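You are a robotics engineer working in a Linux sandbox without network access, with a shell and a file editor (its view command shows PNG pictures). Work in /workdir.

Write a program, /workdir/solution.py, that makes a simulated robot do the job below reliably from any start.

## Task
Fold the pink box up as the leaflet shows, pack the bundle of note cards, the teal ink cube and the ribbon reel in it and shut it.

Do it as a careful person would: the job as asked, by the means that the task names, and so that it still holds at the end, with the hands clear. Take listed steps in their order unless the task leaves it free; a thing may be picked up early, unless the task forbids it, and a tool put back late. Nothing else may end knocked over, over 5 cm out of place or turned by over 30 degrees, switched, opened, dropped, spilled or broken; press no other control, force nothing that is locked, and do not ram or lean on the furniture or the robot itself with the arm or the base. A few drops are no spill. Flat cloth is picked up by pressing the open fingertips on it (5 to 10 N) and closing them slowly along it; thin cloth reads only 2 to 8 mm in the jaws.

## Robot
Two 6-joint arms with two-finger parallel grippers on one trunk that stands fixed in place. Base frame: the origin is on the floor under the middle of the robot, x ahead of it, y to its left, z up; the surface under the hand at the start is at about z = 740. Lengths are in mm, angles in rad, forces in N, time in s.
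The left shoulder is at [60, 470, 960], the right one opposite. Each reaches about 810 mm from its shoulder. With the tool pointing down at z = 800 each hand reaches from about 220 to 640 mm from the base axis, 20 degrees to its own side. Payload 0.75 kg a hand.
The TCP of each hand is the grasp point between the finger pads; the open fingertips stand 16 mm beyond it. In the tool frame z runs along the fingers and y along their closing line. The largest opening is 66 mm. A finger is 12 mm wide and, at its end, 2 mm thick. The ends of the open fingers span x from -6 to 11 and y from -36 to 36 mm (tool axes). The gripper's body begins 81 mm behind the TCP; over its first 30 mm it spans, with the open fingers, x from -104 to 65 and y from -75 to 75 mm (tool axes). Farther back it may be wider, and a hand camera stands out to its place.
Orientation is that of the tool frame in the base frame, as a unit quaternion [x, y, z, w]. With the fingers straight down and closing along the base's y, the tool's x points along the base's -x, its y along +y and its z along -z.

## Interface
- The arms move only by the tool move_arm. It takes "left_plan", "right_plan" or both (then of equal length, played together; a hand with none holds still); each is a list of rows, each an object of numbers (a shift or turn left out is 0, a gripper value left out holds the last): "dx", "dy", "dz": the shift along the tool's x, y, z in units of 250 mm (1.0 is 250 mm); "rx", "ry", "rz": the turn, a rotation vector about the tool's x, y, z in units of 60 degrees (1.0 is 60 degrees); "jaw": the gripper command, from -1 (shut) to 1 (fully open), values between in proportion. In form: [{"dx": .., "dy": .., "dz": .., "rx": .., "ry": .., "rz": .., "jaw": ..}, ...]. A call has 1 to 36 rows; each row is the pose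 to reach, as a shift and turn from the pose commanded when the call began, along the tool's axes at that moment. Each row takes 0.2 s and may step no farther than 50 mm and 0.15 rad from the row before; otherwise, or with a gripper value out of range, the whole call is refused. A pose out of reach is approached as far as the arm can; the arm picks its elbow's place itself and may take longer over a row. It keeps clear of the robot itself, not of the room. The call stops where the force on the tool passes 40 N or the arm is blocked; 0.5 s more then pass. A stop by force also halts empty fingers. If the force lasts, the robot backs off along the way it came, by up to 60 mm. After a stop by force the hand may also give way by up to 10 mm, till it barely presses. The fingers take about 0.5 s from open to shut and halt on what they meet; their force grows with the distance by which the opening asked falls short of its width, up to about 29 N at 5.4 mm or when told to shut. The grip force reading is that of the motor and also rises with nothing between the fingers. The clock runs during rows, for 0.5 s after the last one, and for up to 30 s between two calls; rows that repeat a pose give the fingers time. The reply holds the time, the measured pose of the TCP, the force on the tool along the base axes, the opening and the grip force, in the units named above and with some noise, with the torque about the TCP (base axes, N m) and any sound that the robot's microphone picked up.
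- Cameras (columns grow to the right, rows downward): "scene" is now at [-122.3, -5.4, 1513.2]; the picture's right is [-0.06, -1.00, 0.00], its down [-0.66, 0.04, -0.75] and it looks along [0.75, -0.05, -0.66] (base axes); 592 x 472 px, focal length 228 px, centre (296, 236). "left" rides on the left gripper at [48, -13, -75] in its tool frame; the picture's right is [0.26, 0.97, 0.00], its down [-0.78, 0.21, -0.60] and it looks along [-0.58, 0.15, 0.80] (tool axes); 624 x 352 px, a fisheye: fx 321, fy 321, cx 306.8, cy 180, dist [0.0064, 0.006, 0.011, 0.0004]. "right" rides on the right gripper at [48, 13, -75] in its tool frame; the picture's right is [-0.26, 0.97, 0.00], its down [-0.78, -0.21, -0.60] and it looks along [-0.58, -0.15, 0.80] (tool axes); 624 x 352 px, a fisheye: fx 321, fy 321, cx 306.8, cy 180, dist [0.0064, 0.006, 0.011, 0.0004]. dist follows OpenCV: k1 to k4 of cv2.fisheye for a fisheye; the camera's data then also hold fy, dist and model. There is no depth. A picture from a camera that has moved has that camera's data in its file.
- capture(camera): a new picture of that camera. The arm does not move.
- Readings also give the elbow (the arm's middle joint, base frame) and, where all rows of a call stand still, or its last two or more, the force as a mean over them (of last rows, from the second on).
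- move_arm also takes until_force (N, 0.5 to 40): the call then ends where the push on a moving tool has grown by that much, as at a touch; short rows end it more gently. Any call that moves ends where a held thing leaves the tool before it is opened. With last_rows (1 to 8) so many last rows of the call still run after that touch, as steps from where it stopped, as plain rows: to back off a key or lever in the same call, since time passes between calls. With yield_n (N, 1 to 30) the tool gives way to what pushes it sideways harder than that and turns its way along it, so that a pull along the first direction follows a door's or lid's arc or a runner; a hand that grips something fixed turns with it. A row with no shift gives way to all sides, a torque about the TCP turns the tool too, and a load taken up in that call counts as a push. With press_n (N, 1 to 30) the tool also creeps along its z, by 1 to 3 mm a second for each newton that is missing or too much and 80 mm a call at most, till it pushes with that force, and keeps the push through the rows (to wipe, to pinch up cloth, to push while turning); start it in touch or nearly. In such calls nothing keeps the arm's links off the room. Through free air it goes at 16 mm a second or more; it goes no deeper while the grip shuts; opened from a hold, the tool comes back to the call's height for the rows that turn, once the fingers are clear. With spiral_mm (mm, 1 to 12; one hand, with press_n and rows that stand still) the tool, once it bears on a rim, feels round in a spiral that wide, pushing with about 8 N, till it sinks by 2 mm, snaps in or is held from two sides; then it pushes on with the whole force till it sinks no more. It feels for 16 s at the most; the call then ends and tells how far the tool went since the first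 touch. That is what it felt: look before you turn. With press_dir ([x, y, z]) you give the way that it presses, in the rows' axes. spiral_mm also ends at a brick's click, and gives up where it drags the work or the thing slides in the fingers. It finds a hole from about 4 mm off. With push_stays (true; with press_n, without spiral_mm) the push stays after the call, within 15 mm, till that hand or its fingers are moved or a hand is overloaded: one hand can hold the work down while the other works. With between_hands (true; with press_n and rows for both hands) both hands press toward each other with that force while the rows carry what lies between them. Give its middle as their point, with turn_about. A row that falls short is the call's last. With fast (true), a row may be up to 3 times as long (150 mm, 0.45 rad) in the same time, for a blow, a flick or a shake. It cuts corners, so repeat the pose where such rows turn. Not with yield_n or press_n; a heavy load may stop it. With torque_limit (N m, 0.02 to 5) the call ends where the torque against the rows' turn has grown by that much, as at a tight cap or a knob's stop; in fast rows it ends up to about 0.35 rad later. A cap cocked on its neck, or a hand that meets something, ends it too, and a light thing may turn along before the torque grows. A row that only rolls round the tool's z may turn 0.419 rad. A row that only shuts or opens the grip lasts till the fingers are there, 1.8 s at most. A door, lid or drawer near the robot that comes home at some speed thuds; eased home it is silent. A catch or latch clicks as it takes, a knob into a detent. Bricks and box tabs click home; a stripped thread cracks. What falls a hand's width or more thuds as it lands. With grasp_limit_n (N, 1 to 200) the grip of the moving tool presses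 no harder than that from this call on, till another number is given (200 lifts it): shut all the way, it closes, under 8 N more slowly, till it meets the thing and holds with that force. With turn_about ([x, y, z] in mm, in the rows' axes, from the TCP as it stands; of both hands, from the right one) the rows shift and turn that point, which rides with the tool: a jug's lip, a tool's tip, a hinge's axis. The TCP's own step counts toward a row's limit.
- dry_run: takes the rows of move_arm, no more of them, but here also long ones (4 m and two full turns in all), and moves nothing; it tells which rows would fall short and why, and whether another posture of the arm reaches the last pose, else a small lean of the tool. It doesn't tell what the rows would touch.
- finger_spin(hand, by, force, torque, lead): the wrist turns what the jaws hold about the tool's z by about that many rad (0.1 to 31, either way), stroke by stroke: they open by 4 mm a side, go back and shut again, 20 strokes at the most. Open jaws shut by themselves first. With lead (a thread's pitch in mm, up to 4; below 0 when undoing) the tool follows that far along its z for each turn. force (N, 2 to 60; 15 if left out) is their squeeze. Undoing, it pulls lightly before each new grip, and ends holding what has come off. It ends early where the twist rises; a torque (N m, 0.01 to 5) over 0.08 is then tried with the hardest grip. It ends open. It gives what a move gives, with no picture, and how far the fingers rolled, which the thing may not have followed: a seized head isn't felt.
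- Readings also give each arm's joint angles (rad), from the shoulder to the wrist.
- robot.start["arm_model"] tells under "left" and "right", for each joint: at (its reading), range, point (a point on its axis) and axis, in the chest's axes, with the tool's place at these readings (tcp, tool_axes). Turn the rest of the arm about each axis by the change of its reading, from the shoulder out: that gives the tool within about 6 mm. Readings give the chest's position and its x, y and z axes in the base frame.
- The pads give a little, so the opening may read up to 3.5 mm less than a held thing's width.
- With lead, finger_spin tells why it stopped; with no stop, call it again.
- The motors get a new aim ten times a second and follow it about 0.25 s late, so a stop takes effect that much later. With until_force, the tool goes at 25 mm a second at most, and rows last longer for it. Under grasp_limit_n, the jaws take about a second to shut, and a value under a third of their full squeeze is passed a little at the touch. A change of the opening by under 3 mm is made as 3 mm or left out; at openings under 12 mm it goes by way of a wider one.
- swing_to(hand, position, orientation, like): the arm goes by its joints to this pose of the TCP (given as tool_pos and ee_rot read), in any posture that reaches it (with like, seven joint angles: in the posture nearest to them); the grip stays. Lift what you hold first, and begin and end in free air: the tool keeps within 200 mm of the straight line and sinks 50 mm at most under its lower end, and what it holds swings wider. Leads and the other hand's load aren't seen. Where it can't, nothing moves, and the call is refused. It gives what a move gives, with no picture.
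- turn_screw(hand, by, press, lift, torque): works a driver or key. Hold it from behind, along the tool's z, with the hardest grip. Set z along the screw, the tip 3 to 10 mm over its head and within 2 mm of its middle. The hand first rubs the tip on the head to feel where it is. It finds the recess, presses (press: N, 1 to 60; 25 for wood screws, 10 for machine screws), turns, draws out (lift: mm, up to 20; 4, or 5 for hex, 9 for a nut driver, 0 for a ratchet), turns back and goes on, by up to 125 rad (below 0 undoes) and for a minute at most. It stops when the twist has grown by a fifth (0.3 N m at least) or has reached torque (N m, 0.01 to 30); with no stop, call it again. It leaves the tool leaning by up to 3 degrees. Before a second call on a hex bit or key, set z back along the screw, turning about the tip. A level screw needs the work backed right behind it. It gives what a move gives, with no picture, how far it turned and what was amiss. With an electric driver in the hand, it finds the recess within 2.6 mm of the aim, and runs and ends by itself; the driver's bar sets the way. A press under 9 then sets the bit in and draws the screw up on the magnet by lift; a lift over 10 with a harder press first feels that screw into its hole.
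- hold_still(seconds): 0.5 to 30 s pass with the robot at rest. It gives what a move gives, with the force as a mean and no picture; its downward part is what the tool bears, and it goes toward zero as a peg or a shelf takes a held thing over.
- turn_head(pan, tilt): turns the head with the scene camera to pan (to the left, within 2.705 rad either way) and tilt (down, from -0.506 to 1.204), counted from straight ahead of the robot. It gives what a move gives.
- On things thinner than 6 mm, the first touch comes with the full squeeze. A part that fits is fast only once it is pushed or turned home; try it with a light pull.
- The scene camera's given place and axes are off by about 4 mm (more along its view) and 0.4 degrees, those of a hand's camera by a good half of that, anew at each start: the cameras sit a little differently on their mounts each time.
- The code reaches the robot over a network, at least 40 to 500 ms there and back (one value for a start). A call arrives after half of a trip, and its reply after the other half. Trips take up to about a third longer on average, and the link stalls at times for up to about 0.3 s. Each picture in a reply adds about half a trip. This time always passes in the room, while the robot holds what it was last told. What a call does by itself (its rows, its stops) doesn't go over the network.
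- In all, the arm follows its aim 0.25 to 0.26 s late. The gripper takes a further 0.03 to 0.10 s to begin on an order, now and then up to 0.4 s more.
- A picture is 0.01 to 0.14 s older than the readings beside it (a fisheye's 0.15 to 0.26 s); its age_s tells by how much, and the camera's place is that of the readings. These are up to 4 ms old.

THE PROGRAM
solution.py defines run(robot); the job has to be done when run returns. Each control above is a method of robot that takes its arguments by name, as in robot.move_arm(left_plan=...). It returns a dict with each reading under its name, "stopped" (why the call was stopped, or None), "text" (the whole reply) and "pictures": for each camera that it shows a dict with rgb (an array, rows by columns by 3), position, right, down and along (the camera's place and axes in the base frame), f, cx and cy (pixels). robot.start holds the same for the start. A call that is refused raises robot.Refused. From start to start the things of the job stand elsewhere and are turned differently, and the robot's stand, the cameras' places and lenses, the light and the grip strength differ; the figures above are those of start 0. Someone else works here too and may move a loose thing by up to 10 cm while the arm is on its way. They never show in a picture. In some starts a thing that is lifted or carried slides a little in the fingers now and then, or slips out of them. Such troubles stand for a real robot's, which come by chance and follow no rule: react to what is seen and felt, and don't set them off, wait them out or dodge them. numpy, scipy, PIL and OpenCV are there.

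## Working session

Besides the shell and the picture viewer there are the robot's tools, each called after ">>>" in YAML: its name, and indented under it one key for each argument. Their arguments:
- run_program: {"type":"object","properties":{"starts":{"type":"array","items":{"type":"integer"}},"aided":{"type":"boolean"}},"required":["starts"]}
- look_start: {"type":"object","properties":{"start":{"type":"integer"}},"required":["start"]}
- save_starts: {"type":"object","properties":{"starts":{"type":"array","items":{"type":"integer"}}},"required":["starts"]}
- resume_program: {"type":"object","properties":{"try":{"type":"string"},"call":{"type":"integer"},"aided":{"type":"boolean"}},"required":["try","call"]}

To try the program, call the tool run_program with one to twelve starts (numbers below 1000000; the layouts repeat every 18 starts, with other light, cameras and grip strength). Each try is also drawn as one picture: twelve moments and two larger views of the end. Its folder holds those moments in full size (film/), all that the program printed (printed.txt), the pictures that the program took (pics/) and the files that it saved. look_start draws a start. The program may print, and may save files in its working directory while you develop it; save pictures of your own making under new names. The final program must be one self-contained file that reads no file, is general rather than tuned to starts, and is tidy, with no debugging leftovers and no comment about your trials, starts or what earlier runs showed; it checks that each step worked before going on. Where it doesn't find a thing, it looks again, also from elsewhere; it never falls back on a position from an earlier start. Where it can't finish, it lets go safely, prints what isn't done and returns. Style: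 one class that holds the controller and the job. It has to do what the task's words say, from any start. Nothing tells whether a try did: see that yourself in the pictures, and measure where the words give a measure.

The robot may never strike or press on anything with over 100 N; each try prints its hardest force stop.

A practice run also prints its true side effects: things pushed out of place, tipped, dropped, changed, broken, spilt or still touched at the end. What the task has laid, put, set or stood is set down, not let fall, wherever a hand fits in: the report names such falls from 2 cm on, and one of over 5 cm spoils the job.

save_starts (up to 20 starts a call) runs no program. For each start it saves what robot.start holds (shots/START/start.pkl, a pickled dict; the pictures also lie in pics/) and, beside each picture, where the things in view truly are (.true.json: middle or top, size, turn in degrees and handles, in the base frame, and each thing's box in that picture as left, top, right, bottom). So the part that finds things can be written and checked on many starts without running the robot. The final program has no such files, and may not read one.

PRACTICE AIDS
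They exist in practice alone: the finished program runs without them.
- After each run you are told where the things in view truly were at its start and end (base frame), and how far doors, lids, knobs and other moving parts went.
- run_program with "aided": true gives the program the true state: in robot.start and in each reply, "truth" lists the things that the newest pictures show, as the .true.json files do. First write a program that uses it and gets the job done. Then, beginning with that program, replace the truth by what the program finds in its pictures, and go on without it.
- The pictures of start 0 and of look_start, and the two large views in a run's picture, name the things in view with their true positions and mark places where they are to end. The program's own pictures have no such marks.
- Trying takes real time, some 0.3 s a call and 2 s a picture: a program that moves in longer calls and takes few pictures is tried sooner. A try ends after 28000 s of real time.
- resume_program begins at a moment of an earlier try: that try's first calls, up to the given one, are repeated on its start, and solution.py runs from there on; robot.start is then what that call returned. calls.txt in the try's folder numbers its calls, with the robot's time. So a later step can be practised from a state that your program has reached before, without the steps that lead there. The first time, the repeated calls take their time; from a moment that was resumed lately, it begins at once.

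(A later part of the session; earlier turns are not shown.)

View /tmp/ends.png

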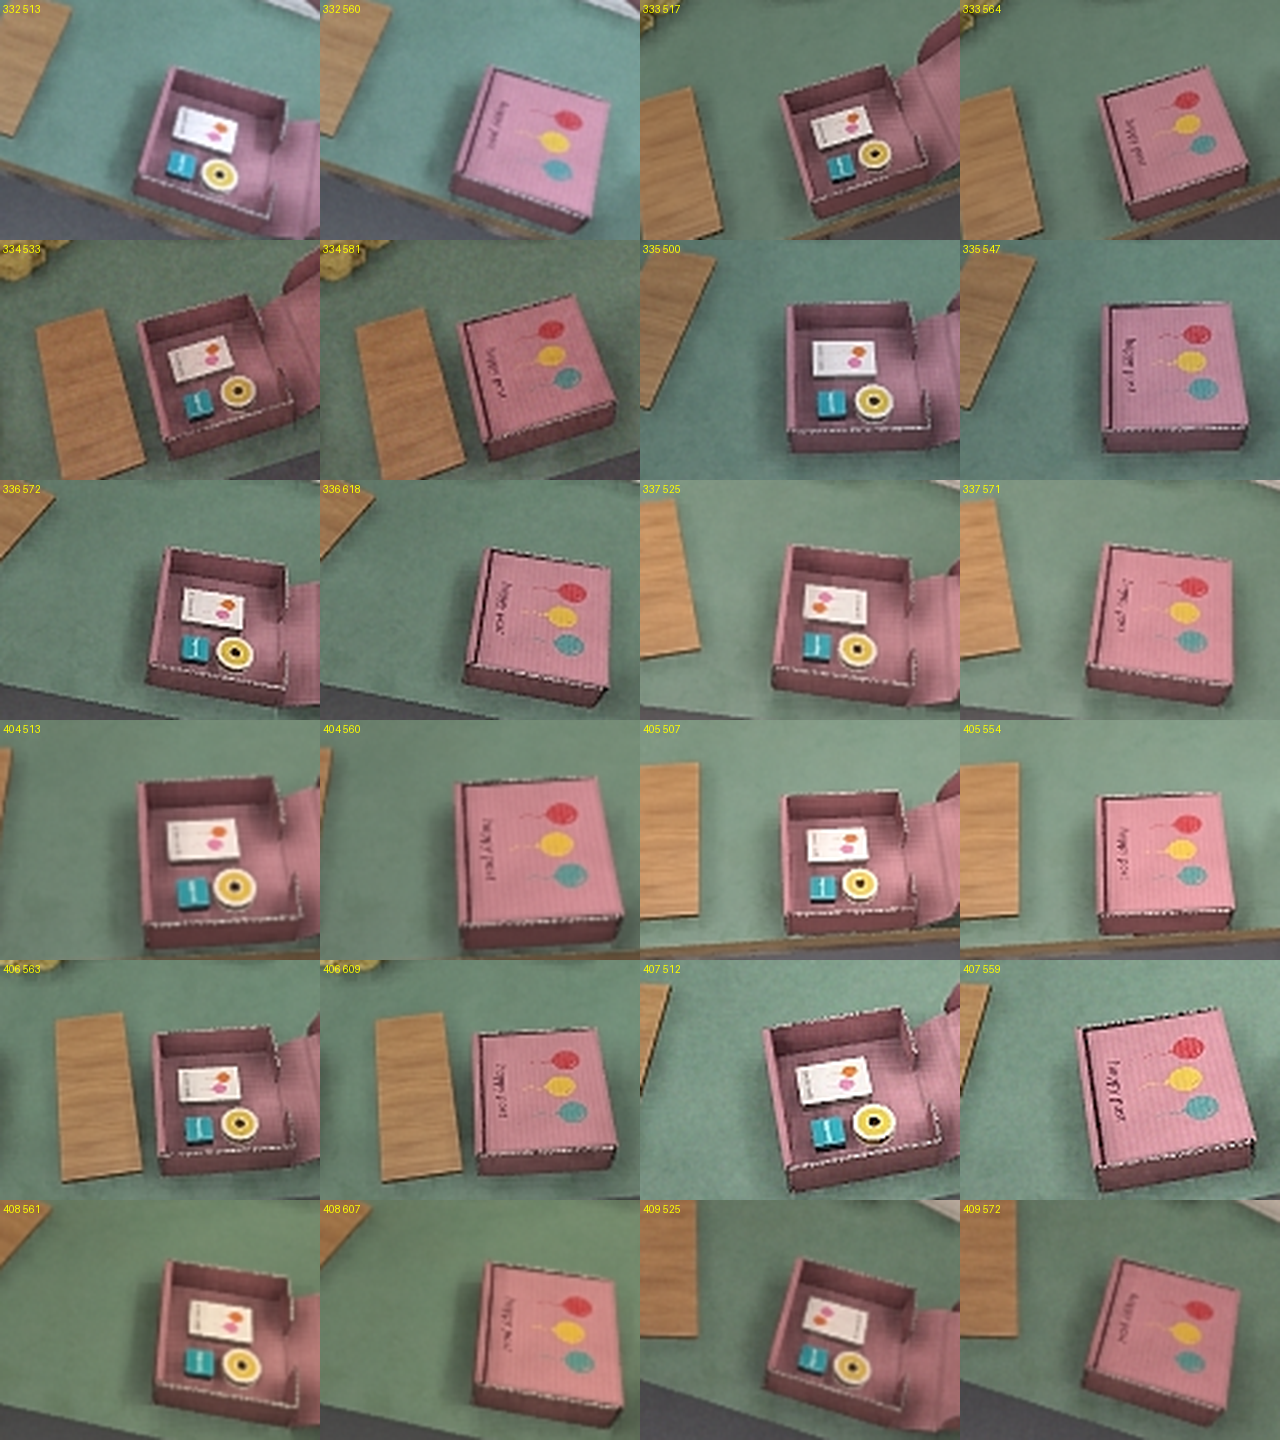

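```bash
cd /workdir; grep -v '#D$' dev/packer.py | cmp - solution.py && echo same_as_dev; grep -v '#D$' dev/old/packer_111.py | cmp - solution.py && echo same_as_tested; python -m py_compile solution.py && echo compiles; wc -l solution.py; grep -nE "truth|open\(|pickle|np\.load|imread|imwrite|\.save\(|#D" solution.py; grep -nE "^(class|def|import|from) " solution.py; grep -niE "#.*(start [0-9]|trial|run [0-9]|earlier run|debug)" solution.py
```

```text
same_as_dev
same_as_tested
compiles
1258 solution.py
8:import itertools
9:import re
11:import cv2
12:import numpy as np
13:from scipy.spatial.transform import Rotation as Rot
36:def both(half):
81:class Trouble(Exception):
85:def turn(axis, degrees):
89:def spin(vector):
93:def log(rotation):
97:def cos_sin(degrees):
101:def tool(to_v=0, to_u=0, roll=0):
106:def spring_back(angle):
111:def project(cam, points):
122:def sample(image, pixels):
127:def level_grid(us, vs, height):
131:def morph(mask, how, size):
135:def along_outline(outline, spacing=5):
152:def fold(angles):
164:def on_panel(name, point, angles):
170:def faces(eye, angles):
180:def silhouette(eye, angles, shape):
187:def inside(middle):
191:def top_of(name, heading, step):
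203:class Packer:
1257:def run(robot):
```

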